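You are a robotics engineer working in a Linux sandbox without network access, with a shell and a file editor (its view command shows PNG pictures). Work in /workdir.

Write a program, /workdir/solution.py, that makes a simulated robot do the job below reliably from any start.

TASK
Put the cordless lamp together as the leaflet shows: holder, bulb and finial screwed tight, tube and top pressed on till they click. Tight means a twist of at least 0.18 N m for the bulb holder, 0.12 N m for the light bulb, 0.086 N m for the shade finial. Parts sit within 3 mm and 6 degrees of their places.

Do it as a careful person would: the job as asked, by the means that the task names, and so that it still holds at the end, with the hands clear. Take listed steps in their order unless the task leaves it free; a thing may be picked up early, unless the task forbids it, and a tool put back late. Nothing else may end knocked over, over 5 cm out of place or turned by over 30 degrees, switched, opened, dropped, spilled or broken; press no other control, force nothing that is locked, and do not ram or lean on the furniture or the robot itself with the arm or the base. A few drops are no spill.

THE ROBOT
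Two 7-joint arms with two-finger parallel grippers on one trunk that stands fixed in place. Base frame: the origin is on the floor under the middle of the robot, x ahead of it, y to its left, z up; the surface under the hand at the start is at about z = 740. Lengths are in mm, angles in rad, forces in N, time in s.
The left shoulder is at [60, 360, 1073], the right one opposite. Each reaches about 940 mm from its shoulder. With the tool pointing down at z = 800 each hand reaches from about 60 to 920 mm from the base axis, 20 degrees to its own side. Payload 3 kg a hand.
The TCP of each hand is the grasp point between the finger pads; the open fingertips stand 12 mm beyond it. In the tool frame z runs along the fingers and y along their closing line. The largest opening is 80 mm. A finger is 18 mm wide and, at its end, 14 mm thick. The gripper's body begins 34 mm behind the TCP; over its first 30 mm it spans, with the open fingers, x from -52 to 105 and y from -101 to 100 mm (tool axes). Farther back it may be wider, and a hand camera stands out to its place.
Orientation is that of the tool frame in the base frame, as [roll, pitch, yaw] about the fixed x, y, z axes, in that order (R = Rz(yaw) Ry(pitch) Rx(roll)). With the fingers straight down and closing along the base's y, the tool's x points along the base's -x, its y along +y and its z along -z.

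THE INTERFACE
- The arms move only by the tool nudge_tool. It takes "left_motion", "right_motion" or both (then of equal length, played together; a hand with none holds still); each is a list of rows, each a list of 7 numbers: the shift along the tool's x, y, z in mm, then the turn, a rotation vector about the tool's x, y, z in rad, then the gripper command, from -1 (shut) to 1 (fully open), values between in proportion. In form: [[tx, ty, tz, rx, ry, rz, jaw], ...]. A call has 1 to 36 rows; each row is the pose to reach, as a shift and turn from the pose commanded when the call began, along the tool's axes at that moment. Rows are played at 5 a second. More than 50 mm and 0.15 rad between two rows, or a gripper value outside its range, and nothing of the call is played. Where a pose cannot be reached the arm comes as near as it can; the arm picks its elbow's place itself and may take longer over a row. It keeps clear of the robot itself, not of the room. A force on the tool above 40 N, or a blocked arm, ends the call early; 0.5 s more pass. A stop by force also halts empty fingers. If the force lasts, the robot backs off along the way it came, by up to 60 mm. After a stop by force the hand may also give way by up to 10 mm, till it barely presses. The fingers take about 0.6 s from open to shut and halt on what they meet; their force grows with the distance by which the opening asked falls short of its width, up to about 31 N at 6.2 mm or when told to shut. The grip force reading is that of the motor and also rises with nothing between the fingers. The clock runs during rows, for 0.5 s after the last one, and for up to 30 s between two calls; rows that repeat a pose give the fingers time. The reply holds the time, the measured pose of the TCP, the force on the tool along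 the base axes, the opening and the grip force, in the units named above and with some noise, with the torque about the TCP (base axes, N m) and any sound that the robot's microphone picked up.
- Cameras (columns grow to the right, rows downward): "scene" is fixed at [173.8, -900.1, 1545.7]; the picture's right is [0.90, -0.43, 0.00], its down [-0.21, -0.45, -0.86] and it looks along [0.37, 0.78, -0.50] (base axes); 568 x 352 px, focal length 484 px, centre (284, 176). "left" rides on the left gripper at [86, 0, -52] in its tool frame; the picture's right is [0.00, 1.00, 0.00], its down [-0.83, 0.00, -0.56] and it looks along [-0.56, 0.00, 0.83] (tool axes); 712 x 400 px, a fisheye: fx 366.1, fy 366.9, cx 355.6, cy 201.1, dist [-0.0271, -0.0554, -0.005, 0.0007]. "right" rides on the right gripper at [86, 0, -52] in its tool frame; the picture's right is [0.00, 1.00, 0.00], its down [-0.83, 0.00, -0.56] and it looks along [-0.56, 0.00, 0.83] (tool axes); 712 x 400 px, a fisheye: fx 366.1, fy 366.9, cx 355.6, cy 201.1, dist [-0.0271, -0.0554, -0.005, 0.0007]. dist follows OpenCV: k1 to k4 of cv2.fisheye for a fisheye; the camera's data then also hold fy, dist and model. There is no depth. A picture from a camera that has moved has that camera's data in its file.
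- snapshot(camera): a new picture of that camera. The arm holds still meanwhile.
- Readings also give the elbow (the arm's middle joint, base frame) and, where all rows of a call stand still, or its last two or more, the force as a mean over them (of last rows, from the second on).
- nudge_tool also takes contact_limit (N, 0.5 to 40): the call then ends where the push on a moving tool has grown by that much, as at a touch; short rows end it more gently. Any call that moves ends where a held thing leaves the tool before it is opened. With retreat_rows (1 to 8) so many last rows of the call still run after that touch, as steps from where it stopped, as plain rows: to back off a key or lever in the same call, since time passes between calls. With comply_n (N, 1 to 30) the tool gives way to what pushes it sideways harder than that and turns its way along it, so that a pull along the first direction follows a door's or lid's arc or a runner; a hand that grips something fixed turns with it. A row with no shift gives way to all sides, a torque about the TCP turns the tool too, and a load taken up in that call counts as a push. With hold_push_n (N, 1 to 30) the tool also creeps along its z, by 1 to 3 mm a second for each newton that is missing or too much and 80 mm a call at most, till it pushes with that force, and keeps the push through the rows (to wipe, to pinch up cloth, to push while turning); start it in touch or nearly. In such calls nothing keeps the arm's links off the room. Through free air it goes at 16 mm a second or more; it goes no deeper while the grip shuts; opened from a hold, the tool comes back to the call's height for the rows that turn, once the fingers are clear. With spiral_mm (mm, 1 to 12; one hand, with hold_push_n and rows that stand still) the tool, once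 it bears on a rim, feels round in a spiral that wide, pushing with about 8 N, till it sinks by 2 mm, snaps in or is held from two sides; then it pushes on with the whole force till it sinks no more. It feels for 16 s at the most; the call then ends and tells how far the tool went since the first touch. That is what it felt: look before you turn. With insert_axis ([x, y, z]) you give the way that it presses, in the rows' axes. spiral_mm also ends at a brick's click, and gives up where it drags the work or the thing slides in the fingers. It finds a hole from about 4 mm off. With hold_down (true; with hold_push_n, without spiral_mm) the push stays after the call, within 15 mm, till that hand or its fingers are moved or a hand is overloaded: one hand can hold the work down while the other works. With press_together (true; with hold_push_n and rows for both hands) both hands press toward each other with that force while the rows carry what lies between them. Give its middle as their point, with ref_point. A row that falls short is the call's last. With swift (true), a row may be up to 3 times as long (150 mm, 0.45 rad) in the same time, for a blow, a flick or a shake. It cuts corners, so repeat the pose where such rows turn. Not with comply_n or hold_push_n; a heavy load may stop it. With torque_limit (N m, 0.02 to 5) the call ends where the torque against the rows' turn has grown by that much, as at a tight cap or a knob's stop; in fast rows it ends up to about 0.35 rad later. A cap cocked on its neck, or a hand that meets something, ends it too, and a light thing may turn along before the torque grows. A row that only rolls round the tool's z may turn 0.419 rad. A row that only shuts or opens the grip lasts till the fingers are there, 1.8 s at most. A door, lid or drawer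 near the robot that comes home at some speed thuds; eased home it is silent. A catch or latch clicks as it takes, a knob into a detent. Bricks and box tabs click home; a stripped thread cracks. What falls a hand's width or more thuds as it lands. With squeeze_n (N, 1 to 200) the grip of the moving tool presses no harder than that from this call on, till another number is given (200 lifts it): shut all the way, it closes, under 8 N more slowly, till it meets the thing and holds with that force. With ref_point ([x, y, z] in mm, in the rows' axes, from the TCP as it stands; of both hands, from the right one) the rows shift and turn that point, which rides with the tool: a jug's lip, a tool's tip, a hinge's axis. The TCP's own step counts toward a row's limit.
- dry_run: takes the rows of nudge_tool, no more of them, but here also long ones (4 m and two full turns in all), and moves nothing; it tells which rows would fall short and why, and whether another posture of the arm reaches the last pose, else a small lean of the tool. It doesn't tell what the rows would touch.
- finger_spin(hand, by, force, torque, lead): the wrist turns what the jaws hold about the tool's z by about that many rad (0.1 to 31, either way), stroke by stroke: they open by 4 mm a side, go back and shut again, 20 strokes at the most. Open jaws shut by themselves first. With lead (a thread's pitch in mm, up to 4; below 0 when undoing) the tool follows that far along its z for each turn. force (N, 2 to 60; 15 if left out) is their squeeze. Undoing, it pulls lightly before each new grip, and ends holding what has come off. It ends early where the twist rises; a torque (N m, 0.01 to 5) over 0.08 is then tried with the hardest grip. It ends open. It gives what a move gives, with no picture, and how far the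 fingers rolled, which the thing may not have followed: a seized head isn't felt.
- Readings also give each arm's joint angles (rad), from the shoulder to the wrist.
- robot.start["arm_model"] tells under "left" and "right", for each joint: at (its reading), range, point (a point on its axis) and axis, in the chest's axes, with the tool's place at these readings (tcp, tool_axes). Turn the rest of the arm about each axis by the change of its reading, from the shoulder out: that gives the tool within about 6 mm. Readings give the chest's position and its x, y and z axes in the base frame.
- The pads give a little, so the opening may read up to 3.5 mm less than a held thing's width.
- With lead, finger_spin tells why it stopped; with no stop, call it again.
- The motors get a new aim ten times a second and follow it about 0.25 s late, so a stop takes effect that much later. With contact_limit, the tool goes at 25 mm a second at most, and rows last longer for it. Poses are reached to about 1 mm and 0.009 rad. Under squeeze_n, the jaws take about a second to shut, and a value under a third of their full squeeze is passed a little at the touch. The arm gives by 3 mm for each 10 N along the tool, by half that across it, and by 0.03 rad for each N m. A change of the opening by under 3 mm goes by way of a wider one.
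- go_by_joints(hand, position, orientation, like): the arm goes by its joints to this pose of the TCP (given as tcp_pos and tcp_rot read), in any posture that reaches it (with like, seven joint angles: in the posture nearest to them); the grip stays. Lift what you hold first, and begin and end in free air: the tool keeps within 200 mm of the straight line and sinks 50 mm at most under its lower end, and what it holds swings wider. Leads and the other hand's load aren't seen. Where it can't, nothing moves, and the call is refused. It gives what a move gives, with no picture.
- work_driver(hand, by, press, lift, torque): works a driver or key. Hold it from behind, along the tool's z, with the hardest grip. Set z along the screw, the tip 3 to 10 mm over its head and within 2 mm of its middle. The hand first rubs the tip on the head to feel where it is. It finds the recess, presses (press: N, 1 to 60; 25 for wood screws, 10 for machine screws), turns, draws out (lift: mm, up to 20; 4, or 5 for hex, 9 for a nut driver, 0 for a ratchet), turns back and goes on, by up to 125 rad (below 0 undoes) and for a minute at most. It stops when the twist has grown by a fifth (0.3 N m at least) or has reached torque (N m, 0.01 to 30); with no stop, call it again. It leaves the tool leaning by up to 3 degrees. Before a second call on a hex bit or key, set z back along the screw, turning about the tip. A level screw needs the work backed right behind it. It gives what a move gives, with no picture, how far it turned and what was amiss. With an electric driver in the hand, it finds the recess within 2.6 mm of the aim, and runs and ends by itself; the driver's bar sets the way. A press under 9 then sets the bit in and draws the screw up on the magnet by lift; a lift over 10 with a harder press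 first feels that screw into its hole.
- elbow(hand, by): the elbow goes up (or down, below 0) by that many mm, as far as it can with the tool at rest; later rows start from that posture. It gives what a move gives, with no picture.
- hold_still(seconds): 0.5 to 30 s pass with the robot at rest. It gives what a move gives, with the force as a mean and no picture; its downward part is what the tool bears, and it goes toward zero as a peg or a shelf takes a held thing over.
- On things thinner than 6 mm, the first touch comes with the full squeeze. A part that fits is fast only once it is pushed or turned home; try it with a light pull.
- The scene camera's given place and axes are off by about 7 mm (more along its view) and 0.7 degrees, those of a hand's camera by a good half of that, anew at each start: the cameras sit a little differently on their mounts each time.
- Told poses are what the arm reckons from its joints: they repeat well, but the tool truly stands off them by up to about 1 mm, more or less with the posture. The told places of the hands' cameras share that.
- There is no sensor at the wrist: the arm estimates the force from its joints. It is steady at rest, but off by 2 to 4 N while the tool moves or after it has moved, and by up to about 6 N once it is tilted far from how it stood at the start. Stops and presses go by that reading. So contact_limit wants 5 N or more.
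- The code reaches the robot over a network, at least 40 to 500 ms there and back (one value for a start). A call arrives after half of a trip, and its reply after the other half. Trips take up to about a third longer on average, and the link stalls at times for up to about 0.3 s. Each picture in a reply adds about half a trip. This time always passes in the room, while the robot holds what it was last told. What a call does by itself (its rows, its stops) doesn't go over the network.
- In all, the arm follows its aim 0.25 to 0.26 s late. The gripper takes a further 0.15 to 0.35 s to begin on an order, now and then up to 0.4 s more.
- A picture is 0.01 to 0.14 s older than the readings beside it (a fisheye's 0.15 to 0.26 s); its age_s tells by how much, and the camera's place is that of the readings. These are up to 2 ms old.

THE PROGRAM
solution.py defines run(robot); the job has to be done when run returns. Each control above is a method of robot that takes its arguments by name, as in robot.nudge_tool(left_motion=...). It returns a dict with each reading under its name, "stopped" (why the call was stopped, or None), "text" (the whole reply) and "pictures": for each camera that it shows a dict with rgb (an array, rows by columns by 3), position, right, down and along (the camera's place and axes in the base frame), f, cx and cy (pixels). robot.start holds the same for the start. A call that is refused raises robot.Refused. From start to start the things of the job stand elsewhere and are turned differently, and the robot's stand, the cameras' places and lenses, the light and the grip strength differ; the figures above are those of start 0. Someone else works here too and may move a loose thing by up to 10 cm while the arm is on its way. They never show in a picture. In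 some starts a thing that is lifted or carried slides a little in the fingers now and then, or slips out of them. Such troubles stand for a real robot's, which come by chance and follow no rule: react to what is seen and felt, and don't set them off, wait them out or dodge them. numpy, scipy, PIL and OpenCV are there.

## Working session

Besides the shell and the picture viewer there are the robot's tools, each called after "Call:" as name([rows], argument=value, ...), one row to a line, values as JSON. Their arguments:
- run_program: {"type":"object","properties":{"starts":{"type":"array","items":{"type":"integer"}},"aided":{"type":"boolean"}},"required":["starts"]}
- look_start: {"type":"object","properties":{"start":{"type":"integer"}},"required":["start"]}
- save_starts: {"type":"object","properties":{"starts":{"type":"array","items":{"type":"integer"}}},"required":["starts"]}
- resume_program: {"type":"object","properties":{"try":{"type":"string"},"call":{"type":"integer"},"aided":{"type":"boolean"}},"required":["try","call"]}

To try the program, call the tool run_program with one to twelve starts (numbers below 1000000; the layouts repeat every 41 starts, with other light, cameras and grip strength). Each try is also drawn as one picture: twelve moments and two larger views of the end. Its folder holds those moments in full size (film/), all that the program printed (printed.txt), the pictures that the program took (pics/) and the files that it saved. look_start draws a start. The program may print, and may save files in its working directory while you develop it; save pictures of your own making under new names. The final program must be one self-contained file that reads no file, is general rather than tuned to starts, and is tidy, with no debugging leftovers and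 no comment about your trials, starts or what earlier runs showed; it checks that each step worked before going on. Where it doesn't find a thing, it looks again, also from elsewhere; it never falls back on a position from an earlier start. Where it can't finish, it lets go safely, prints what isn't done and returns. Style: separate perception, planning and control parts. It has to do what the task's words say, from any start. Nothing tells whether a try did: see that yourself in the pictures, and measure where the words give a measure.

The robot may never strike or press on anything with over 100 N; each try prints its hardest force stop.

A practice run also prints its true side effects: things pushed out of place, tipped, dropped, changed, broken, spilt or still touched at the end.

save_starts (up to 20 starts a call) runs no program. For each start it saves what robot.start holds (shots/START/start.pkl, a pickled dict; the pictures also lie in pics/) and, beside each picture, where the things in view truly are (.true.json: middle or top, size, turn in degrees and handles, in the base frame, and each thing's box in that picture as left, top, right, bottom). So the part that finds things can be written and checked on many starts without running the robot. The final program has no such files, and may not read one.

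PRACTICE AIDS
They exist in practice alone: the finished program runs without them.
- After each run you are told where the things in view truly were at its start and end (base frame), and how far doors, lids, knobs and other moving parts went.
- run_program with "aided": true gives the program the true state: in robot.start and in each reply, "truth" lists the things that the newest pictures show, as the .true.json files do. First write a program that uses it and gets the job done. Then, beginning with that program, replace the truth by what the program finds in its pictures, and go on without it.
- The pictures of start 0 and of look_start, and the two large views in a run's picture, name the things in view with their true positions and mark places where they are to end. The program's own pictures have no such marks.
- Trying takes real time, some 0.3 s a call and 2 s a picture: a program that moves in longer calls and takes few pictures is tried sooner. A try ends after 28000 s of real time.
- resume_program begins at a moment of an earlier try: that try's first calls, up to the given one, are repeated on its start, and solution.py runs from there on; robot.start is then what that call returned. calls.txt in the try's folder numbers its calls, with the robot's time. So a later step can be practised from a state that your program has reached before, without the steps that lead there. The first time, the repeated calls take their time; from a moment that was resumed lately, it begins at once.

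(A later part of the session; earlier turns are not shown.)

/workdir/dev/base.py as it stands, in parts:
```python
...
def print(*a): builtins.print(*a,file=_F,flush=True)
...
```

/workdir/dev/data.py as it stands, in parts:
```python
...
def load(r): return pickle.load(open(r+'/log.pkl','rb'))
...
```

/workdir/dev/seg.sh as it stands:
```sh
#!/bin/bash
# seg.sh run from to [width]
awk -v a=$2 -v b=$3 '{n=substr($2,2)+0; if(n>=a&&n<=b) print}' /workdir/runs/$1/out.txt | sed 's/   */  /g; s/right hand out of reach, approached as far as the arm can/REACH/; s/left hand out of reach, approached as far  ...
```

```bash
cd /workdir && sed -n 420,560p src/e_control.py; cat dev/hooks.py; cat dev/rl.py; cat dev/brief.py; cat dev/build.py
```

```text
        if plan:
            self.carry_out(plan)
        return not (plan and blocking)

    # ---- mounting ----

    def install(self, part):
        """One step toward having a part on the lamp; tells whether it sits there and is fast."""
        scene = self.scene
        if part in scene.loose:
            other = self.planner.in_the_way(scene, part)
            plan = other and self.feasible(self.planner.shifting_plans(scene, other))
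            plan = plan or self.feasible(self.planner.plans(scene, part))
            if not plan:
                self.search(part, scene.loose[part].at(part.middle)[:2])
                raise Setback(f"no arm can take the {part.name}")
            self.carry_out(plan)
            if plan.spot is not None:
                return False
            arm = plan.limb
        else:
            arm = min(self.arms, key=lambda arm: self.planner.mounting(scene, arm, upright_hold(part))[0])
        height = self.height_of(arm, part)
        if height is None:
            self.search(part)
            raise Setback(f"the {part.name} is not on the lamp")
        if height < part.seat + 3 and (part in self.fast or part.fixing == "loose"):
            return True
        self.seat_again(arm, part, height)
        raise Setback(f"the {part.name} does not sit fast in its place")

    def height_of(self, arm, part):
        """Looks at the lamp; gives the height of a part on it, or None if it is not there."""
        self.scene.count = ORDER.index(part) + 1
        height = height_on_lamp(part, self.scene.lamp, self.inspect_lamp(arm))
        if height is None:
            self.scene.count -= 1
            self.fast.discard(part)
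        return height

    def mount(self, arm, yaw, depth):
        """Brings the held part over the lamp and puts it on."""
        hold, part, xy = arm.hold, arm.hold.part, self.lamp_for(arm)
        above = hold.stance(xy, lamp_with(self.scene.count).height + 8, yaw)
        self.travel(arm, arm.drawn_in(above))
        picture = arm.look()
        if part.fixing != "loose" and abs(depth_in_hand(picture, part, hold.base, hold.axis) - depth) > 1.8:
            raise Setback(f"the {part.name} has slid in the fingers")
        arm.settle(above)
        arm.clicks = 0
        self.insert(arm, xy, yaw)
        del self.scene.loose[part]
        self.scene.count += 1
        self.fasten(arm, part)

    def insert(self, arm, xy, yaw):
        """Lowers the held part until it is in its hole or over its pin."""
        hold, part = arm.hold, arm.hold.part
        entered = part.brink - min(8.0, 0.6 * (part.brink - part.lands))
        home = hold.stance(xy, part.lands - (0 if part.lands > part.seat and part.fixing == "loose" else 3), yaw)
        if arm.lower(hold.stance(xy, part.brink + 7, yaw), 5.0, limit=8.0):
            arm.lower(home, 1.5)
        if entered < arm.underside < part.brink + 10:
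            arm.push(8, spiral_mm=4, insert_axis=list(map(float, -UP @ arm.axes)))
            if part.lands + 3 < arm.underside < entered:
                arm.lower(replace(home, point=np.r_[arm.point[:2], home.point[2]]), 1.5)
        if arm.underside > entered:
            self.forget_lamp()
            raise Setback(f"the {part.name} did not go on")

    def fasten(self, arm, part):
        """Screws or presses home the part between the fingers, and lets go."""
        arm.hold = None
        if self.screw(arm, part) if part.fixing == "screw" else part.fixing == "click" and self.press(arm):
            self.fast.add(part)
        arm.fingers(min(80.0, part.width + 24))
        self.withdraw(arm)

    def screw(self, arm, part):
        """Turns a part until it is tight; tells whether it became so."""
        left = 2 * np.pi * ((part.lands - part.seat) / part.pitch + 3)
        while left > 0:
            rolled, tight = arm.spin(min(left, 4 * np.pi), 1.25 * part.tight, part.pitch)
            if tight:
                arm.spin(1.0, 1.6 * part.tight, part.pitch)
                return True
            left -= max(rolled, 2.0)
        return False

    def press(self, arm):
        """Presses harder and harder until a click is heard; tells whether it was."""
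        for newtons in (14, 22, 30):
            if not arm.clicks:
                arm.push(newtons)
        return arm.clicks > 0

    def seat_again(self, arm, part, height):
        """Grips a part that is on the lamp but not home, and fastens it anew."""
        hold = upright_hold(part)
        stance = hold.stance(self.scene.lamp, max(height, part.lands if part.fixing == "loose" else 0.0),
                             self.planner.mounting(self.scene, arm, hold)[1])
        above = arm.drawn_in(stance.at_height(self.scene.skyline() + 20))
        self.travel(arm, above)
        arm.jaw, arm.clicks = hold.opening / 40 - 1.0, 0
        arm.settle(above)
        if not arm.lower(stance, 4.0):
            return self.withdraw(arm)
        arm.fingers(0)
        if part in self.fast and part.fixing == "screw":
            arm.spin(-2 * np.pi, 2 * part.tight, -part.pitch)
        elif part.fixing == "loose":
            arm.lower(stance.raised(part.lands - max(height, part.lands)), 1.5)
        self.fast.discard(part)
        return self.fasten(arm, part)

    def let_go(self):
        """Sets down whatever is still held, and takes both hands away."""
        for arm in self.arms:
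            with contextlib.suppress(Setback, Stuck):
                if arm.hold:
                    self.put_aside(arm)
                arm.fingers(80)
                self.park(arm)


def run(robot):
    job = Job(robot)
    try:
        job.assemble()
        print("The lamp is together.")
    except (Stuck, robot.Refused) as trouble:
        print(f"Not done: {', '.join(part.name for part in ORDER if part not in job.done)} ({trouble}).")
    job.let_go()


# ---------------- development instrumentation (not part of the solution) ----------------
import pickle as _pickle, time as _time, traceback as _tb, builtins as _b
np.set_printoptions(precision=1,suppress=True,linewidth=200)
_F=open('out.txt','w'); _LOG=[]; _STATE={}; _TRUTH={}; _DEPTH=[0]; _N=[0]
def _p(*a): _b.print('%6.1f #%d'%(_STATE.get('clock',0),_N[0]),' '*_DEPTH[0]*2,*a,file=_F,flush=True)
def _s(x):
    if isinstance(x,Part): return x.name
    if isinstance(x,Limb): return x.side
    if isinstance(x,Stance): return '<%s y%.0f t%.0f>'%(x.point,np.degrees(x.yaw),np.degrees(x.tilt))
    if isinstance(x,Pose): return '<%s lean %.0f head %.0f>'%(x.base,np.degrees(x.lean),np.degrees(x.heading))
    if isinstance(x,Find): return '%s %s %.2f'%(x.part.name,_s(x.pose),x.score)
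    if isinstance(x,Plan): return 'plan(%s %s c%.1f %s -> %s y%.0f t%.0f)'%(x.hold.part.name,x.limb.side,x.cost,_s(x.grasp),x.spot,np.degrees(x.yaw),np.degrees(x.tilt))
    if isinstance(x,(list,tuple)): return '[%d]'%len(x) if len(x)>3 or any(isinstance(i,(Picture,Plan)) for i in x) else '('+','.join(map(_s,x))+')'
    if isinstance(x,float): return '%.2f'%x
    if isinstance(x,(Picture,Job,Scene,dict)) or callable(x): return ''
    return str(x)
def _t(part):
    t=_TRUTH.get(part.name); return t and 'TRUTH %s z%s tilt%s'%(t['centre'][:2],t['foot_top_z'],t['tilt'])
def _wrap(owner,name,enter=True):
    f=owner[name] if isinstance(owner,dict) else getattr(owner,name)
    def g(*a,**k):
        args=' '.join(filter(None,map(_s,a)))
        if enter: _p('>',name,args); _DEPTH[0]+=1
        try: r=f(*a,**k)
        except Exception as e:
            _p('!',name,type(e).__name__,e); raise
        finally: _DEPTH[0]-=enter
        parts=[x for x in a if isinstance(x,Part)] or ([FOOT] if 'lamp' in name else [])
        if r is not None or not enter: _p('=',name,'' if enter else args,'->',_s(r),(_t(parts[0]) or '') if parts else '')
        return r
    if isinstance(owner,dict): owner[name]=g
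    else: setattr(owner,name,g)
for _n in ('install','carry_out','search','inspect_lamp','sighted','take','set_down','put_aside','mount','fasten','height_of','seat_again','insert','let_go','survey','bring_foot_in_reach'): _wrap(Job,_n)
for _n in ('find_anyhow','find_lamp','height_on_lamp','depth_in_hand'): _wrap(globals(),_n,False)
_JOB=[]; _init=Job.__init__
def _i(self,robot): _JOB.append(self); _init(self,robot)
Job.__init__=_i
class _Spy:
    def __init__(s,robot):
        s._r=robot; s.start=robot.start; s.Refused=robot.Refused; s._note(robot.start)
        for c,p in robot.start['pictures'].items(): _LOG.append(dict(p,tag='start',side=c,state=dict(_STATE),truth=robot.start.get('truth'),call=0))
    def _note(s,r):
        _STATE.update({k:v for k,v in r.items() if k not in('pictures','truth','arm_model')})
        for t in r.get('truth') or []: _TRUTH[t['name']]=t
    def __getattr__(s,name):
        def call(**k):
            _N[0]+=1
            try: r=getattr(s._r,name)(**k)
            except s.Refused as e: _p('REFUSED',name,e); raise
            s._note(r)
            extra=[l[:150] for l in r['text'].split('\n') if not l.startswith(('clock','left_','right_','chest','stops so far','left joints','right joints','stopped in row','taken'))]
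            if name=='snapshot':
                fr=[f.name for f in _tb.extract_stack() if f.name in('survey','sighted','take','mount','search','inspect_lamp')]
                _LOG.append(dict(r['pictures'][k['camera']],tag=' '.join(fr),side=k['camera'],state=dict(_STATE),truth=r.get('truth'),call=_N[0],mount=_JOB[0].arms[SIDES.index(k['camera'])].lens.mount.copy(),count=_JOB[0].scene.count))
            elif name=='dry_run': _p('.dry',r['text'][:400].replace('\n',' | '))
            else:
                h=k.get('hand') or ('left' if 'left_motion' in k else 'right'); o={a:b for a,b in k.items() if 'motion' not in a and a not in('hand','insert_axis')}
                _p('.',h[0],name if name!='nudge_tool' else len(k[h+'_motion']),o or '',np.array(r[h+'_tcp_pos']),'F',r[h+'_force'],'w',r[h+'_gripper_width'],r[h+'_grasp_force'],'STOP:'+r['stopped'][:70] if r['stopped'] else '',extra or '')
            return r
        return call
_run=run
def run(robot):
    try: _run(_Spy(robot))
    except Exception: _p(_tb.format_exc()); raise
    finally: _pickle.dump(_LOG,open('log.pkl','wb'))
"""helpers for logs of whole runs"""
from core import *
def load_run(name):
    L=pickle.load(open('/workdir/runs/%s/log.pkl'%name,'rb'))
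    lenses=new_lenses(L)
    return L,lenses
def with_mount(p,lenses):
    q=pic_of(p,lenses)
    if 'mount' in p:
        import copy; q.lens=copy.copy(q.lens); q.lens.mount=p['mount']
    q.call=p['call']
    return q
def calibrated(name):
    L,lenses=load_run(name)
    if not any('mount' in p for p in L):
        pics=[pic_of(p,lenses) for p in L if p['tag']=='survey'][:10]
        calibrate_on_table(pics,list(lenses.values()))
        for f in find_standing((FOOT,*ORDER),pics): note_sightings(f.part,f.pose,pics,f.part,6)
        calibrate(list(lenses.values()))
    else:
        for p in L:
            if p['tag']=='survey' and lenses[p['side']].tint is None: pic_of(p,lenses)
    return L,lenses
def by_call(L,lenses,*calls):
    return [with_mount(p,lenses) for p in L if p['call'] in calls and p['side']!='scene']
"""one line per step of the runs matching a prefix"""
import sys,glob,re
for d in sorted(glob.glob('/workdir/runs/%s*'%sys.argv[1]),key=lambda d:(d[:17],int(d.split('start')[1]))):
    print('==',d.split('/')[-1])
    try: lines=open(d+'/out.txt').read().split('\n')
    except OSError: continue
    cur=''
    for l in lines:
        m=re.match(r' *([\d.]+) #(\d+) +(.*)',l)
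        if not m:
            if l: print('   ',l[:200])
            continue
        t,n,x=m.groups()
        if x.startswith('> carry_out'):
            g=re.match(r'> carry_out plan\((\w+) (\w+) (\w)\w+ c([\d.]+) <.*y(-?\d+) t(-?\d+)> -> (None|\[.*\])',x)
            cur+=' %s(%s c%s%s%s)'%(g[2],g[3],g[4],' t'+g[6] if g[6] not in('0','-0') else '','' if g[7]=='None' else ' shift')
        elif x.startswith('! install') or x.startswith('! bring') or 'REFUSED' in x or 'Traceback' in x: print('  ',cur); cur=''; print('   !! #%s %s'%(n,x[:150]))
        elif 'spiral_mm' in x: cur+=' [spiral#%s]'%n
        elif x.startswith('> search'): cur+=' [search#%s]'%n
        elif x.startswith('> seat_again'): cur+=' [again#%s]'%n
        elif 'passed its limit' in x: cur+=' [FORCE#%s]'%n
        elif 'out of reach' in x: cur+=' [reach#%s]'%n
        elif 'elbow' in x[:12]: cur+=' [elbow]'
    print('  ',cur,'| end',t,'s')
import sys,glob
src=''.join(open(f).read() for f in sorted(glob.glob('/workdir/src/[a-z]_*.py')))
for extra in sys.argv[1:]: src+=open('/workdir/dev/%s.py'%extra).read()
compile(src,'solution.py','exec'); open('/workdir/solution.py','w').write(src); print(len(src.split('\n')),'lines')
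```

```bash
cd /workdir && cat src/b_percep.py src/c_find.py
```

```text
# ======================================================================================
# Perception
# ======================================================================================

def told_place(data):
    return np.array(data["position"], float), np.array([data["right"], data["down"], data["along"]], float)


class Lens:
    """What is learnt about one hand's camera: its error on the mount, and the table's tint."""

    def __init__(self, data, tcp, tool_axes):
        position, axes = told_place(data)
        self.tcp, self.tool_axes = axes @ (tcp - position), axes @ tool_axes
        self.mount = np.zeros(6)        # shift and turn; like the tool's place, in the camera's axes
        self.tint = None
        self.sightings = []             # bearings of things that stand still
        self.centred = []               # points seen midway between the fingers


class Picture:
    """A fisheye picture with its colour and edge measures."""

    def __init__(self, data, lens, opening):
        self.lens, self.data = lens, data
        self.told = position, axes = told_place(data)
        self.tcp, self.tool_axes = position + lens.tcp @ axes, axes.T @ lens.tool_axes
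        self.colour = self._colour_against_table(data["rgb"])
        self.edges = self._edge_tensor()
        self.usable = self._usable(opening)

    def _colour_against_table(self, rgb):
        """Log brightness, redness and blueness, each nought on the table."""
        red, green, blue = cv2.split(np.log(cv2.GaussianBlur(rgb.astype(np.float32), (0, 0), 0.8) + 8))
        colour = np.dstack([green, red - green, blue - green])
        rows, columns = green.shape
        usual = np.median(colour[rows // 12:rows * 2 // 3:3, columns // 5:-columns // 5:3], axis=(0, 1))
        if self.lens.tint is None:
            self.lens.tint = usual[1:]
        return colour - np.array([usual[0], *self.lens.tint], np.float32)

    def _edge_tensor(self):
        weighted = self.colour * np.array([1.0, 3.0, 1.2], np.float32)
        dx, dy = (cv2.Sobel(weighted, -1, *order, scale=0.125) for order in ((1, 0), (0, 1)))
        return np.dstack([(dx * dx - dy * dy).sum(axis=2), (2 * dx * dy).sum(axis=2)])

    def _usable(self, opening):
        """1 where neither the lens's rim nor a finger is seen."""
        mask = np.zeros(self.colour.shape[:2], np.uint8)
        cv2.circle(mask, (round(self.data["cx"]), round(self.data["cy"])), round(0.93 * self.data["f"]), 1, -1)
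        mask[:2], mask[-2:] = 0, 0
        for side in (-1, 1):
            corners = [(x, side * (opening / 2 + y), z) for x in (-10, 10)
                       for y, z in ((2, 12), (16, 12), (4, -34), (42, -34))]
            outline = cv2.convexHull(self.pixels(self.tcp + np.array(corners) @ self.tool_axes.T).astype(np.int32))
            cv2.fillPoly(mask, [outline], 0)
            cv2.polylines(mask, [outline], True, 0, 5)
        return mask

    @property
    def eye(self):
        return mounted(self.told, self.lens.mount)[0]

    def in_camera(self, points):
        eye, axes = mounted(self.told, self.lens.mount)
        return (points - eye) @ axes.T

    def pixels(self, points):
        x, y, z = np.moveaxis(self.in_camera(points), -1, 0)
        off_axis = np.hypot(x, y) + 1e-9
        angle = np.minimum(np.arctan2(off_axis, z), 1.3)
        scale = angle * np.polyval([*self.data["dist"][::-1], 1.0], angle * angle) / off_axis
        return np.stack([self.data["f"] * scale * x + self.data["cx"],
                         self.data["fy"] * scale * y + self.data["cy"]], axis=-1)

    def likeness(self, name, colour=None):
        """How far each pixel looks like a material, from 0 to 1."""
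        bright, red, blue = np.moveaxis(self.colour if colour is None else colour, -1, 0)
        if name == "brass":
            return np.maximum(ramp(blue, -0.4, -0.65) * ramp(red, -0.1, 0.0), 0.7 * ramp(bright, 0.3, 0.45))
        if name == "teal":
            return ramp(red, -0.2, -0.4)
        if name == "blue":
            return ramp(blue, 0.22, 0.4) * ramp(red, 0.1, 0.0)
        if name == "black":
            return ramp(bright, -0.6, -0.95) * ramp(abs(blue), 0.4, 0.25) * ramp(red, -0.2, -0.1)
        if name == "white":
            return np.maximum(ramp(red, 0.02, 0.05), ramp(bright, 0.2, 0.3)) * ramp(blue, -0.3, -0.2)
        if name == "bright":
            return ramp(bright, 0.0, 0.8) * ramp(blue, -0.3, -0.2)
        if name == "dark":
            return ramp(bright, 0.1, -0.7) * ramp(abs(blue), 0.5, 0.35) * ramp(red, -0.2, -0.1)
        if name == "paper":
            return ramp(bright + blue, -0.35, -0.1) * ramp(red, 0.03, 0.07)
        if name == "beige":
            return ramp(red, 0.02, 0.06) * ramp(blue, -0.06, -0.15) * ramp(blue, -0.7, -0.5)
        return ramp(red, 0.055, 0.035) * ramp(red, -0.2, -0.12) * ramp(abs(blue), 0.28, 0.2) * ramp(bright, -0.9, -0.7)


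def mounted(told, mount):
    """A camera's place and axes, from the told ones and the error of its mount."""
    position, axes = told
    return position + mount[:3] @ axes, cv2.Rodrigues(mount[3:])[0] @ axes


def sample(image, pixels):
    """The image's values at an array of pixels that has two dimensions."""
    return cv2.remap(image, pixels.astype(np.float32), None, cv2.INTER_LINEAR)


# ---- outlines ------------------------------------------------------------------------

CIRCLE = np.array([(np.cos(a), np.sin(a), 0.0) for a in np.linspace(0, 2 * np.pi, 64, endpoint=False)])


def surface_points(profile):
    """Points on the circles of a profile, in the part's own axes."""
    return (profile[:, 0, None, None] * CIRCLE + profile[:, 1, None, None] * UP).reshape(-1, 3)


def contour(part, pose, eye, spacing):
    """The lines of a part as seen from the eye, a point every `spacing` rad of view.

    Gives the points and their tangents, and for each whether it lies on the outer outline.
    """
    axes = frame_about(pose.axis)
    view = frame_about(unit(pose.at(part.height / 2) - eye))
    eye_height = (eye - pose.base) @ pose.axis

    def flat(points):
        seen = (points - eye) @ view.T
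        return (seen[:, :2] / np.maximum(seen[:, 2:], 1.0)).astype(np.float32)

    def loop_round(local):
        points = pose.base + local @ axes
        corners = points[cv2.convexHull(flat(points), returnPoints=False)[:, 0]]
        corners = np.vstack([corners, corners[:1]])
        run = np.r_[0, np.cumsum(np.linalg.norm(np.diff(unit(corners - eye), axis=0), axis=1))]
        stations = np.linspace(0, run[-1], max(8, int(run[-1] / spacing)), endpoint=False)
        ahead, behind = (np.column_stack([np.interp(stations + step, run, c, period=run[-1]) for c in corners.T])
                         for step in (spacing / 4, -spacing / 4))
        return (ahead + behind) / 2, unit(ahead - behind), flat(corners)

    def within(points, border):
        sides, to_points = np.diff(border, axis=0), flat(points)[:, None] - border[:-1]
        return (sides[:, 0] * to_points[..., 1] - sides[:, 1] * to_points[..., 0] >= 0).all(axis=1)

    loops = [loop_round(surface_points(solid)) for solid in part.solids]
    lines = []
    for i, (points, tangents, _) in enumerate(loops):
        shown, outer = np.ones(len(points), bool), np.ones(len(points), bool)
        for j, (_, _, border) in enumerate(loops):
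            if j != i:
                overlaps = within(points, border)
                outer &= ~overlaps
                if (j > i) == (eye_height > part.solids[max(i, j)][0, 1]):
                    shown &= ~overlaps
        lines.append((points[shown], tangents[shown], outer[shown]))
    for radius, height, face in part.rims:
        if face * (eye_height - height) > 0.35 * np.linalg.norm(eye - pose.base):
            points, tangents, _ = loop_round(surface_points(np.array([[radius, height]], float)))
            lines.append((points, tangents, np.zeros(len(points), bool)))
    return (np.concatenate(column) for column in zip(*lines))


class Trace:
    """A part's contour laid over a picture, with the picture's edges across it."""
    STEP = 0.5

    def __init__(self, picture, part, pose):
        self.picture, self.part, self.pose = picture, part, pose
        size = (part.radius + part.height / 2) / np.linalg.norm(pose.at(part.height / 2) - picture.eye)
        points, tangents, outer = contour(part, pose, picture.eye, np.clip(size / 12, 0.006, 0.014))
        pixels = picture.pixels(points)
        tangents = unit(picture.pixels(points + 0.2 * tangents) - pixels)
        seen = sample(picture.usable, pixels[None])[0] > 0
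        self.share = seen.mean()
        self.points, self.pixels, self.outer = points[seen], pixels[seen], outer[seen]
        self.normals = tangents[seen, ::-1] * [1, -1]

    def shift_by(self, pose):
        """How far each point moves across the contour when the part takes another pose."""
        swing = turned(np.cross(self.pose.axis, pose.axis))
        moved = pose.base + (self.points - self.pose.base) @ swing.T
        return ((self.picture.pixels(moved) - self.pixels) * self.normals).sum(axis=1)

    def edges_within(self, reach):
        """Offsets across the contour, and for each point and offset the strength of an edge that peaks there."""
        steps = int(reach / self.STEP) + 2
        offsets = np.arange(-steps, steps + 1) * self.STEP
        across = self.pixels[:, None] + offsets[:, None] * self.normals[:, None]
        along = self.normals[:, None, ::-1] * [1, -1]
        tensor = sum(sample(self.picture.edges, across + k * along) for k in (-1, 0, 1)) / 3
        nx, ny = self.normals.T[..., None]
        energy = tensor[..., 0] * (nx * nx - ny * ny) + tensor[..., 1] * 2 * nx * ny
        strength = ndimage.gaussian_filter1d(np.sqrt(np.maximum(energy, 0)), 1.0, axis=1)
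        peaks = strength >= ndimage.maximum_filter1d(strength, 5, axis=1)
        peaks[:, [0, -1]] = False
        alike = self.picture.likeness(self.part.colour, sample(self.picture.colour, across))
        leaves_part = ramp(ndimage.convolve1d(alike, [-1, 0, 0, 0, 0, 0, 0, 0, 1], axis=1, mode="nearest"), 0.0, 0.5)
        fitting = np.where(self.outer[:, None], 0.55 + 0.45 * leaves_part, 0.7)
        return offsets, peaks * fitting * strength ** 2 / (strength ** 2 + 0.03 ** 2)

    def nearest_edges(self, reach=2.5):
        offsets, strength = self.edges_within(reach)
        best = (strength * np.exp(-0.5 * (offsets / (0.6 * reach)) ** 2)).argmax(axis=1)
        return offsets[best], strength[np.arange(len(best)), best]

    def support(self):
        """How well the picture bears out the contour, from 0 to 1."""
        offset, strength = self.nearest_edges()
        return float(np.mean(strength * np.exp(-0.5 * (offset / 1.2) ** 2)))

    def stands_out(self):
        """How far the part's colour lies just inside the outline, and not just outside it."""
        pixels, normals = self.pixels[self.outer], self.normals[self.outer]
        if not len(pixels):
            return 0.0
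        inside, outside = (self.picture.likeness(self.part.colour, sample(self.picture.colour, (pixels + k * normals)[None]))
                           for k in (-3, 3))
        return float(inside.mean() * (1 - 0.7 * outside.mean()))


def fit(pictures, part, pose_of, spans):
    """Lays a part's contour on the pictures' edges.

    pose_of turns a few numbers into a pose; each is searched within its span about nought.
    Gives the best numbers and the traces there, or None if too little of the part is in view.
    """
    spans = np.array(spans, float)
    values = np.zeros(len(spans))
    for attempt in range(5):
        traces = [Trace(picture, part, pose_of(values)) for picture in pictures]
        traces = [trace for trace in traces if trace.share > 0.2]
        if not traces:
            return None
        if attempt == 4:
            return values, traces
        slopes = np.vstack([np.column_stack([100 * trace.shift_by(pose_of(values + step)) for step in np.diag(spans) / 100])
                            for trace in traces])
        if attempt < 2:
            values = values + spans * _best_on_grid(traces, slopes, 0.3 ** attempt)
        else:
            offset, strength = np.hstack([trace.nearest_edges() for trace in traces])
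            weight = strength / (1 + (offset / 1.2) ** 2)
            normal = slopes.T @ (weight[:, None] * slopes) + 4 * np.eye(len(spans))
            values = values + spans * np.linalg.solve(normal, slopes.T @ (weight * offset) - 4 * values / spans)


def _best_on_grid(traces, slopes, share):
    """The step, as a share of the spans, that brings most contour points onto edges."""
    swings = share * np.percentile(abs(slopes), 90, axis=0)
    counts = np.clip(np.ceil(swings), 1, 30 if len(swings) < 3 else 9).astype(int)
    grid = np.array(list(itertools.product(*(np.linspace(-share, share, 2 * n + 1) for n in counts))))
    found = [trace.edges_within(swings.sum() + 3) for trace in traces]
    offsets, strength = found[0][0], np.vstack([edges for _, edges in found])
    blur = max(1.0, 0.7 * (swings / counts).max()) / Trace.STEP
    taper = np.arange(-int(2 * blur), int(2 * blur) + 1)
    nearness = ndimage.grey_dilation(strength, structure=np.exp(-0.5 * (taper / blur) ** 2)[None] - 1)
    index = np.clip(np.rint((grid @ slopes.T - offsets[0]) / Trace.STEP).astype(int), 0, len(offsets) - 1)
    score = nearness[np.arange(len(slopes)), index].mean(axis=1)
    return grid[np.argmax(score - 0.02 * (grid ** 2).sum(axis=1) / share ** 2)]


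# ---- finding parts on the table ------------------------------------------------------

SURE = 0.33         # the least score at which a part counts as seen
CELL = 4.0
CORNER = np.array([200.0, -760.0])
GRID = np.stack(np.meshgrid(CORNER[0] + CELL * np.arange(230), CORNER[1] + CELL * np.arange(410), indexing="ij"), -1)


def grid_at(height):
    return np.dstack([GRID, np.full(GRID.shape[:2], TABLE + height)])


def colour_map(pictures, colour, height):
    """For each cell of the grid, the share of the pictures that show that colour at that height."""
    votes, views = 0.0, 0.3
    for picture in pictures:
        pixels = picture.pixels(grid_at(height))
        seen = sample(picture.usable, pixels)
        votes, views = votes + seen * picture.likeness(colour, sample(picture.colour, pixels)), views + seen
    return votes / views


def likely_places(pictures, colour, height, radius, possible=None):
    """The places where most pictures show a patch of that colour and size at that height."""
    shares = colour_map(pictures, colour, height)
    response = ndimage.gaussian_filter(shares, 0.7 * radius / CELL) - ndimage.gaussian_filter(shares, 1.4 * radius / CELL)
    peaks = (response == ndimage.maximum_filter(response, 5)) & (response > 0.03)
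    return [xy for xy in GRID[peaks][np.argsort(-response[peaks])] if not possible or possible(xy)][:6]


def quality(trace):
    return trace.support() * (0.5 + 0.5 * trace.stands_out())


def best_views(part, pose, pictures, count=4):
    """The nearest pictures that have most of the part in their frame."""
    points = pose.base + surface_points(part.profile)[::7] @ frame_about(pose.axis)
    framing = [picture for picture in pictures if sample(picture.usable, picture.pixels(points)[None]).mean() > 0.6]
    return sorted(framing, key=lambda picture: np.linalg.norm(picture.eye - pose.base))[:count]


def shifted(pose):
    return lambda step: Pose(pose.base + [step[0], step[1], 0.0], pose.axis)


@dataclass
class Find:
    """A part at a pose, and how well the pictures bear that out."""
    part: Part
    pose: Pose
    score: float = 0.0
    views: int = 0

    @property
    def xy(self):
        return self.pose.at(self.part.middle)[:2]


def fitted(pictures, part, pose_of, spans, measure=quality):
    """The best fit over the nearest views; the worst of three or more is let off, as things hide each other."""
    first = pose_of(np.zeros(len(spans)))
    result = fit(best_views(part, first, pictures), part, pose_of, spans)
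    if result is None:
        return Find(part, first)
    scores = sorted(map(measure, result[1]))
    score = float(np.mean(scores[len(scores) > 2:])) * (0.85 if len(scores) == 1 else 1.0)
    return Find(part, pose_of(result[0]), score, len(scores))


def roughly_placed(part, pictures):
    """Where a part stands, as far as cameras that are not yet calibrated agree on it."""
    finds = []
    for xy in likely_places(pictures, *part.mark):
        views = [fitted([picture], part, shifted(standing(xy)), [14, 14]) for picture in best_views(part, standing(xy), pictures)]
        views = sorted(views, key=lambda find: -find.score)[:3]
        if len(views) > 1:
            middle = np.median([find.xy for find in views], axis=0)
            agreeing = [find.score * ramp(np.linalg.norm(find.xy - middle), 16.0, 8.0) for find in views]
            finds.append(Find(part, standing(middle), float(np.mean(agreeing))))
    return max(finds, key=lambda find: find.score, default=None)


def find_standing(parts, pictures):
    """Shares out the things that stand on the table among the parts, so that the whole fits best."""
    finds = [fitted(pictures, part, shifted(standing(xy)), [11, 11])
             for part in parts for xy in likely_places(pictures, *part.mark)]
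    finds = sorted((find for find in finds if find.score > SURE), key=lambda find: -find.score)
    places, best = [], {}
    for find in finds:
        near = [i for i, other in enumerate(places) if overlap(find, other.part, other.xy)] or [len(places)]
        if near[0] == len(places):
            places.append(find)
        best.setdefault((near[0], parts.index(find.part)), find)
    scores = np.zeros((len(places), len(parts)))
    for pair, find in best.items():
        scores[pair] = find.score
    return [best[pair] for pair in zip(*optimize.linear_sum_assignment(scores, maximize=True)) if pair in best]


def overlap(find, part, xy):
    return np.linalg.norm(find.xy - xy) < 0.6 * (find.part.radius + part.radius)


def find_anyhow(part, pictures, possible):
    """Looks for one part, standing or fallen, at the places for which possible(xy) holds."""
    def tumbling(xy, heading, lean):
        return lambda step: resting(part, xy + step[:2], heading + step[2], lean + sum(step[3:]))

    finds = [fitted(pictures, part, shifted(standing(xy)), [11, 11])
             for xy in likely_places(pictures, *part.mark, possible)[:4]]
    colour = "bright" if part.colour == "white" else part.colour
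    for lean in np.radians(part.leans):
        places = likely_places(pictures, colour, part.rest_height(lean), max(part.radius, part.height / 3), possible)[:3]
        if lean > 3:
            finds += [fitted(pictures, part, shifted(resting(part, xy, 0.0, lean)), [11, 11]) for xy in places]
        else:
            rough = [fitted(pictures, part, tumbling(xy, heading, lean), [9, 9, 0.3])
                     for xy in places for heading in np.arange(12) * np.pi / 6]
            finds += [fitted(pictures, part, tumbling(find.xy, find.pose.heading, lean), [2, 2, 0.1, 0.22])
                      for find in sorted(rough, key=lambda find: -find.score)[:3]]
    finds = [find for find in finds if find.score > SURE and find.views > 1 and possible(find.xy)]
    return max(finds, key=lambda find: find.score + 0.02 * (find.pose.lean == 0), default=None)


# ---- the lamp, and a part in the hand ------------------------------------------------

def find_lamp(count, pictures, near=None):
    """Where the lamp with so many parts stands; searched near a place, or else everywhere."""
    lamp, best, place = lamp_with(count), 0.3, None
    for xy in likely_places(pictures, *lamp.mark)[:3] if near is None else [near]:
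        result = fit(best_views(lamp, standing(xy), pictures), lamp, shifted(standing(xy)), [10, 10])
        support = np.mean([trace.support() for trace in result[1]]) if result else 0.0
        if support > best:
            best, place = support, xy + result[0]
    return place


def height_on_lamp(part, lamp_xy, pictures):
    """The height of a part's underside on the lamp, or None if it is not seen there."""
    def lifted(height):
        return lambda step: standing(lamp_xy + step[:2], height + step[2])

    finds = [fitted(pictures, part, lifted(height), [1.5, 1.5, 7], Trace.support) for height in (part.seat, part.seat + 9)]
    best = max(finds, key=lambda find: find.score)
    return best.pose.base[2] - TABLE if best.score > 0.26 else None


def depth_in_hand(picture, part, base, axis):
    """How much farther along the fingers a held part seems to be than at base (in the tool's axes).

    As the part is midway between the fingers, its bearing is kept for the calibration of the camera.
    """
    def slid(step):
        return Pose(picture.tcp + picture.tool_axes @ (base + [0.0, *step]), picture.tool_axes @ axis)

    result = fit([picture], part, slid, [2.5, 8])
    if result is None:
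        return 0.0
    trace = result[1][0]
    if trace.support() > 0.45:
        height = np.mean((trace.points - trace.pose.base) @ trace.pose.axis)
        picture.lens.centred.append(trace.picture.in_camera(trace.pose.at(height)))
    return result[0][1]


# ---- everything else in the room -----------------------------------------------------

def clutter_posts(pictures, known):
    """Upright posts (x, y, radius, top) round whatever is neither table nor a known part with its pose."""
    levels = np.array([0, 12, 25, 45, 70, 100, 150])
    clear, blocked = np.zeros((len(levels), *GRID.shape[:2]), bool), np.zeros(GRID.shape[:2], bool)
    for picture in pictures:
        telling = picture.usable.copy()
        for part, pose in known:
            for solid in part.solids:
                points = pose.base + surface_points(solid + [6, 0]) @ frame_about(pose.axis)
                cv2.fillPoly(telling, [cv2.convexHull(picture.pixels(points).astype(np.int32))], 0)
        table = cv2.medianBlur((picture.likeness("table") > 0.4).astype(np.uint8), 5) * telling
        blocked |= sample(telling - table, picture.pixels(grid_at(0))) > 0
        clear |= [sample(table, picture.pixels(grid_at(level))) > 0 for level in levels]
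    taken = ndimage.binary_opening(blocked & ~clear[0], iterations=2)
    taken[:np.argmax(clear[0].mean(axis=1) > 0.4) + 20] = False        # the floor before the table's edge
    tops = np.where(clear.any(axis=0), levels[clear.argmax(axis=0)], 200) * taken
    tops = ndimage.maximum_filter(ndimage.median_filter(tops, 5), 3)
    tops[ndimage.grey_opening(tops, 25) == 200] = 600                  # walls
    paper = taken & (ndimage.gaussian_filter(colour_map(pictures, "paper", 0), 6) > 0.2)
    paper |= ndimage.binary_closing(paper, np.ones((35, 5)))
    taken |= paper
    tops = np.where(paper, 10 + 1.5 * CELL * np.cumsum(paper, axis=0), tops)      # a leaflet leans back
    border = taken & ~ndimage.binary_erosion(taken, iterations=2, border_value=1)
    sparse = [(np.indices(taken.shape) % step == 0).all(axis=0) for step in (2, 4)]
    chosen = (border & sparse[0]) | (taken & sparse[1] & (tops < 600))
    return np.column_stack([GRID[chosen], np.full(chosen.sum(), CELL), TABLE + tops[chosen]])


# ---- calibration ---------------------------------------------------------------------

def note_sightings(part, pose, pictures, landmark, span):
    """Keeps the bearings of a standing part for the calibration of the cameras."""
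    for picture in best_views(part, pose, pictures, len(pictures)):
        result = fit([picture], part, shifted(pose), [span, span])
        if result and result[1][0].share > 0.7 and quality(result[1][0]) > 0.42:
            trace = result[1][0]
            height = trace.points[:, 2].mean() - TABLE
            bearing = unit(picture.in_camera(np.r_[trace.pose.base[:2], TABLE + height]))
            picture.lens.sightings.append((landmark, trace.pose.base[:2], height, picture.told, bearing))


def calibrate(lenses):
    """Finds the cameras' errors on their mounts from things that were seen from several places."""
    starts = {landmark: xy for lens in lenses for landmark, xy, *_ in lens.sightings}
    number = {landmark: i for i, landmark in enumerate(starts)}
    spread = np.array([3.5, 3.5, 3.5, 0.005, 0.005, 0.005])
    tables = []
    for lens in lenses:
        rows = [(number[landmark], height, *told, bearing) for landmark, _, height, told, bearing in lens.sightings]
        tables.append([np.array(column) for column in zip(*rows)])

    def misfit(values):
        mounts, places = values[:6 * len(lenses)].reshape(-1, 6), values[6 * len(lenses):].reshape(-1, 2)
        errors = [mounts.ravel()]
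        for lens, mount, table in zip(lenses, mounts * spread, tables):
            centred = np.reshape(lens.centred, (-1, 3)) @ turned(mount[3:]) + mount[:3]
            errors.append((centred - lens.tcp) @ lens.tool_axes[:, 1] / 0.25)
            if table:
                index, height, position, axes, bearing = table
                seen = np.einsum("nij,nj->ni", axes, np.column_stack([places[index], TABLE + height]) - position)
                seen = (seen - mount[:3]) @ turned(mount[3:]).T
                distance = np.linalg.norm(seen, axis=1, keepdims=True)
                errors.append(((seen - distance * bearing) / np.hypot(0.5, 0.0015 * distance)).ravel())
        return np.concatenate(errors)

    first = np.concatenate([lens.mount / spread for lens in lenses] + list(starts.values()))
    values = optimize.least_squares(misfit, first, loss="soft_l1", f_scale=1.5).x
    for lens, mount in zip(lenses, values[:6 * len(lenses)].reshape(-1, 6)):
        lens.mount = mount * spread
    return dict(zip(starts, values[6 * len(lenses):].reshape(-1, 2)))


def calibrate_on_table(pictures, lenses):
    """A first calibration, on the parts that are not easily taken for each other."""
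    for part in (FOOT, VASE, RING, BEAD, HOLDER, BULB, TUBE, FINIAL):
        find = roughly_placed(part, pictures)
        if find and find.score > SURE:
            note_sightings(part, find.pose, pictures, part, 12)
    calibrate(lenses)
    for lens in lenses:
        lens.sightings.clear()
```

```bash
cd /workdir && ls runs/015_start7 runs/015_start7/film | head -50; dev/seg.sh 015_start7 128 142 220; echo; dev/seg.sh 015_start3 232 240 220; echo; dev/seg.sh 015_start9 216 225 220; cat runs/015_start7/printed.txt | head -30
```

```text
runs/015_start7:
calls.txt
film
film.png
log.pkl
out.txt
pics
printed.txt
solution.py

runs/015_start7/film:
00_0s.png
01_26s.png
02_60s.png
03_102s.png
04_133s.png
05_172s.png
06_219s.png
07_286s.png
08_355s.png
09_493s.png
10_611s.png
11_754s.png
 244.6 #128  . l 1 {'contact_limit': 8.0} [678.2  0.7 916.9] F [-1.1, -0.7, -0.2] w 40.2 31.1  
 252.7 #129  . l 36 {'contact_limit': 6.0} [678.6  0.6 862.9] F [-0.7, 0.5, -0.1] w 40.2 32.1  
 252.7 #129  > fasten left round bead
 254.3 #130  . l 1  [678.7  0.6 863.1] F [-1.4, -0.4, 0.4] w 64.2 0.2  
 256.1 #131  . l 5  [678.3  1.4 929. ] F [-0.7, 0.2, -0.1] w 64.2 0.2  
 257.7 #132  . l 1  [678.3  1.4 929.1] F [-1.7, 1.0, 0.5] w 80.0 0.0  
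 257.7 #132  > height_of left round bead
 257.7 #132  > inspect_lamp left
 260.6 #133  . l 10  [669.9  64.  936.9] F [-0.3, -0.6, 0.1] w 80.0 0.0  
 265.4 #135  . l 17  [618.5 -22.9 937.6] F [-1.3, -0.3, 1.3] w 80.0 0.0  
 265.4 #136  = find_lamp 4 [2] [678.4  0.6] -> [678.6  0.7] TRUTH [678.0, 0.0] z[740.0, 892.0] tilt0
 265.4 #136  = inspect_lamp  -> [2] TRUTH [678.0, 0.0] z[740.0, 892.0] tilt0
 265.4 #136  = height_on_lamp round bead [678.4  0.6] [2] -> 104.00 TRUTH [679.0, 0.0] z[844.0, 878.0] tilt0
 265.4 #136  = height_of  -> 104.00 TRUTH [679.0, 0.0] z[844.0, 878.0] tilt0
 265.4 #136  = install  -> True TRUTH [679.0, 0.0] z[844.0, 878.0] tilt0
 265.4 #136  > install gallery dish
 270.9 #137  . l 13  [ 403.7  324.  1056.1] F [-0.4, 1.2, 0.5] w 80.0 0.0 STOP: 13 (left hand): the arm was blocked; the commanded pose ['the left forearm leant on something, up to 49 N', 'hardest press of base, trunk or
 270.9 #137  ! install Setback the left arm did not get through
 270.9 #137  > install gallery dish
 270.9 #138  .dry every row is in reach
 270.9 #138  > carry_out plan(shade finial right c10.1 <[ 758.7 -107.7  760.6] y110 t23> -> [ 500. -360.] y0 t23)
 270.9 #138  > take plan(shade finial right c10.1 <[ 758.7 -107.7  760.6] y110 t23> -> [ 500. -360.] y0 t23)
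 276.7 #139  . r 19  [ 758.6 -106.4  867. ] F [-1.2, -1.2, -0.4] w 79.2 0.1  ['hardest press of base, trunk or arm so far: 42 N']
 276.7 #139  > sighted right shade finial <[ 758.7 -107.7  740. ] lean 0 head 0> 12
 276.7 #140  = sighted  -> <[ 758.5 -107.2  740. ] lean 0 head 0> TRUTH [758.0, -109.0] z[740.0, 768.0] tilt0
 278.7 #141  . r 3  [ 757.7 -106.8  797.9] F [0.9, -0.7, -1.4] w 79.2 0.0  ['hardest press of base, trunk or arm so far: 42 N']
 278.7 #141  > sighted right shade finial <[ 758.5 -107.2  740. ] lean 0 head 0> 5
 278.7 #142  = sighted  -> <[ 758.3 -107.2  740. ] lean 0 head 0> TRUTH [758.0, -109.0] z[740.0, 768.0] tilt0

 550.3 #232  . l 4  [ 679.3  0.4 1008.3] F [-1.4, -2.6, -1.1] w 73.4 0.1  
 551.6 #233  . l 1  [ 679.3  0.4 1008.3] F [-1.6, -1.7, 0.9] w 80.1 0.1  
 551.6 #233  > height_of left opal tube
 551.6 #233  > inspect_lamp left
 554.2 #234  . l 10  [ 669.5  64.4 1016.5] F [-2.9, -1.2, 0.8] w 80.1 0.0  
 558.3 #236  . l 17  [ 619.  -22.8 1016.7] F [-1.2, -3.2, -0.6] w 80.1 0.1  
 558.3 #237  = find_lamp 8 [2] [678.5  0.7] -> [678.5  0.8] TRUTH [678.0, 0.0] z[740.0, 892.0] tilt0
 558.3 #237  = inspect_lamp  -> [2] TRUTH [678.0, 0.0] z[740.0, 892.0] tilt0
 558.3 #237  = height_on_lamp opal tube [678.5  0.7] [2] -> 142.04 TRUTH [678.0, 1.0] z[882.0, 972.0] tilt0
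 558.3 #237  = height_of  -> 142.04 TRUTH [678.0, 1.0] z[882.0, 972.0] tilt0
 558.3 #237  = install  -> True TRUTH [678.0, 1.0] z[882.0, 972.0] tilt0
 558.3 #237  > install studded top
 562.1 #238  . l 13  [ 412.2  310.5 1056.5] F [-1.7, -0.1, -0.4] w 80.1 0.1 STOP: 12 (left hand): the arm was blocked; the commanded pose ['the left forearm leant on something, up to 75 N']
 562.1 #238  ! install Setback the left arm did not get through
 562.1 #238  > install studded top
 564.5 #239  . l 4  [ 409.8  312.6 1055.3] F [-1.0, -0.7, -0.8] w 80.1 0.1 STOP: 3 (left hand): the arm was blocked; the commanded pose  ['the left forearm leant on something, up to 31 N']
 564.5 #239  ! install Setback the left arm did not get through
 564.5 #239  > install studded top
 566.4 #240  . l 4  [ 399.7  331.3 1060.3] F [-0.4, -1.2, 2.0] w 80.1 0.1  

 483.7 #216  . l 1  [728.4 -50.2 911.1] F [-0.6, -1.3, 1.2] w 51.4 0.0  
 485.1 #217  . l 3  [728.1 -49.9 949.6] F [-0.9, 0.2, 0.9] w 51.4 0.0  
 486.6 #218  . l 1  [728.1 -50.1 949.5] F [-0.7, -0.6, 1.0] w 79.9 0.0  
 486.6 #218  > height_of left bulb holder
 486.6 #218  > inspect_lamp left
 490.8 #219  . l 17  [720.5  13.8 958. ] F [0.6, -1.8, 0.3] w 79.9 0.0  
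 495.3 #221  . l 17  [668.2 -71.5 958.4] F [0.4, 0.0, 0.3] w 79.9 0.1  
 495.3 #222  = find_lamp 6 [2] [727.8 -49.6] -> [727.6 -49.8] TRUTH [728.0, -50.0] z[740.0, 892.0] tilt0
 495.3 #222  = inspect_lamp  -> [2] TRUTH [728.0, -50.0] z[740.0, 892.0] tilt0
 495.3 #222  = height_on_lamp bulb holder [727.8 -49.6] [2] -> 141.71 TRUTH [728.0, -50.0] z[882.0, 914.0] tilt0
 495.3 #222  = height_of  -> 141.71 TRUTH [728.0, -50.0] z[882.0, 914.0] tilt0
 495.3 #222  = install  -> True TRUTH [728.0, -50.0] z[882.0, 914.0] tilt0
 495.3 #222  > install light bulb
 499.8 #223  . l 14  [ 408.5  314.3 1053.8] F [0.2, -1.7, -0.4] w 79.9 0.2 STOP: 13 (left hand): the arm was blocked; the commanded pose ['the left forearm leant on something, up to 43 N']
 499.8 #223  ! install Setback the left arm did not get through
 499.8 #223  > install light bulb
 502.6 #224  . l 4  [ 406.1  317.6 1054. ] F [-0.7, 0.1, 1.2] w 79.9 0.1 STOP: 3 (left hand): the arm was blocked (forearm on somethin ['the left forearm leant on something, up to 29 N']
 502.6 #224  ! install Setback the left arm did not get through
 502.6 #224  > install light bulb
 504.8 #225  . l 4  [ 400.4  330.8 1060.4] F [-0.5, -0.3, 2.6] w 79.9 0.0  
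Not done: bulb holder, light bulb, opal tube, studded top, lamp shade, shade finial (the left arm did not get through).
```

```bash
cd /workdir && python3 -c "
import pickle,numpy as np
np.set_printoptions(precision=3,suppress=True,linewidth=200)
import glob
s=pickle.load(open(sorted(glob.glob('shots/*/start.pkl'))[0],'rb'))
for side in ('left','right'):
    m=s['arm_model'][side]
    for k,v in m.items(): print(side,k,np.array(v))
"; head -c 1500 runs/015_start7/calls.txt
```

```text
left at [ 0.061 -0.633  0.034  2.675  0.023  1.099  0.079]
left range [[-2.862  2.862]
 [-1.728  1.728]
 [-2.862  2.862]
 [ 0.105  3.037]
 [-2.862  2.862]
 [-0.576  3.124]
 [-3.648  2.077]]
left point [[  60.   360.     0. ]
 [  60.   360.     0. ]
 [-126.5  371.4  254.8]
 [ -60.3  364.6  303.6]
 [ 317.9  333.   202.6]
 [ 317.9  333.   202.6]
 [ 405.7  326.1   95.6]]
left axis [[ 0.     0.    -1.   ]
 [ 0.061  0.998  0.   ]
 [ 0.59  -0.036 -0.806]
 [ 0.088  0.996  0.02 ]
 [-0.888  0.07   0.455]
 [ 0.078  0.997 -0.   ]
 [-0.     0.     1.   ]]
left slides [False False False False False False False]
left tcp [405.7 326.1  -4.4]
left tool_axes [[-1. -0. -0.]
 [-0.  1. -0.]
 [ 0. -0. -1.]]
right at [ 0.544  0.232  0.09   1.847 -0.023  1.065  0.646]
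right range [[-2.862  2.862]
 [-1.728  1.728]
 [-2.862  2.862]
 [ 0.105  3.037]
 [-2.862  2.862]
 [-0.576  3.124]
 [-3.648  2.077]]
right point [[  60.  -360.     0. ]
 [  60.  -360.     0. ]
 [ 122.2 -322.4  307.5]
 [ 186.7 -274.6  288.6]
 [ 488.4  -50.6  174.3]
 [ 488.4  -50.6  174.3]
 [ 558.7    2.2   67.2]]
right axis [[ 0.     0.     1.   ]
 [-0.518  0.856  0.   ]
 [ 0.197  0.119  0.973]
 [-0.591  0.806  0.021]
 [ 0.699  0.525 -0.485]
 [-0.6    0.8    0.   ]
 [-0.001 -0.    -1.   ]]
right slides [False False False False False False False]
right tcp [558.6   2.2 -32.8]
right tool_axes [[-1.     0.002  0.001]
 [ 0.002  1.    -0.   ]
 [-0.001 -0.    -1.   ]]
1 2.3 s nudge_tool
2 5.0 s nudge_tool
3 5.3 s snapshot
4 8.8 s nudge_tool
5 9.2 s snapshot
6 14.3 s nudge_tool
7 14.6 s snapshot
8 18.3 s nudge_tool
9 18.6 s snapshot
10 21.1 s nudge_tool
11 21.5 s snapshot
12 24.1 s nudge_tool
13 25.8 s nudge_tool
14 26.2 s snapshot
15 29.6 s nudge_tool
16 30.0 s snapshot
17 35.1 s nudge_tool
18 35.4 s snapshot
19 38.9 s nudge_tool
20 39.3 s snapshot
21 42.1 s nudge_tool
22 42.5 s snapshot
23 52.1 s nudge_tool
24 52.4 s dry_run
25 56.1 s nudge_tool
26 56.5 s snapshot
27 59.5 s nudge_tool
28 59.9 s snapshot
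29 62.9 s nudge_tool
30 63.3 s snapshot
31 67.2 s nudge_tool
32 67.6 s snapshot
33 69.3 s nudge_tool
34 69.7 s snapshot
35 71.2 s nudge_tool
36 72.4 s nudge_tool
37 74.1 s nudge_tool
38 76.1 s nudge_tool
39 76.4 s snapshot
40 80.5 s nudge_tool
41 80.9 s snapshot
42 82.4 s nudge_tool
43 83.6 s nudge_tool
44 84.9 s nudge_tool
45 86.0 s nudge_tool
46 93.8 s nudge_tool
47 95.3 s nudge_tool
48 97.2 s nudge_tool
49 98.7 s nudge_tool
50 101.7 s nudge_tool
51 102.0 s snapshot
52 106.5 s nudge_tool
53 106.9 s snapshot
54 112.2 s nudge_tool
55 112.6 s dry_run
56 116.0 s nudge_tool
57 116.4 s snapshot
58 119.5 s nudge_tool
59 119.8 s snapshot
60 122.9 s nudge_tool
61 123.2 s snapshot
62 126.0 s nudge_tool
63 126.3 s snapshot
64 128.0 s nudge_tool
65 128.4 s snapshot
66 129.9 s nudge_tool
67 132.8 s nudge_tool
68 134.8 s nudge_tool
69 135.2 s snapshot
70 138.3 s nudge_tool
71 138.7 s snapshot
72 140.1 s nudge_tool
73 141.4 s nudge_tool
74 142.6 s nudg
```

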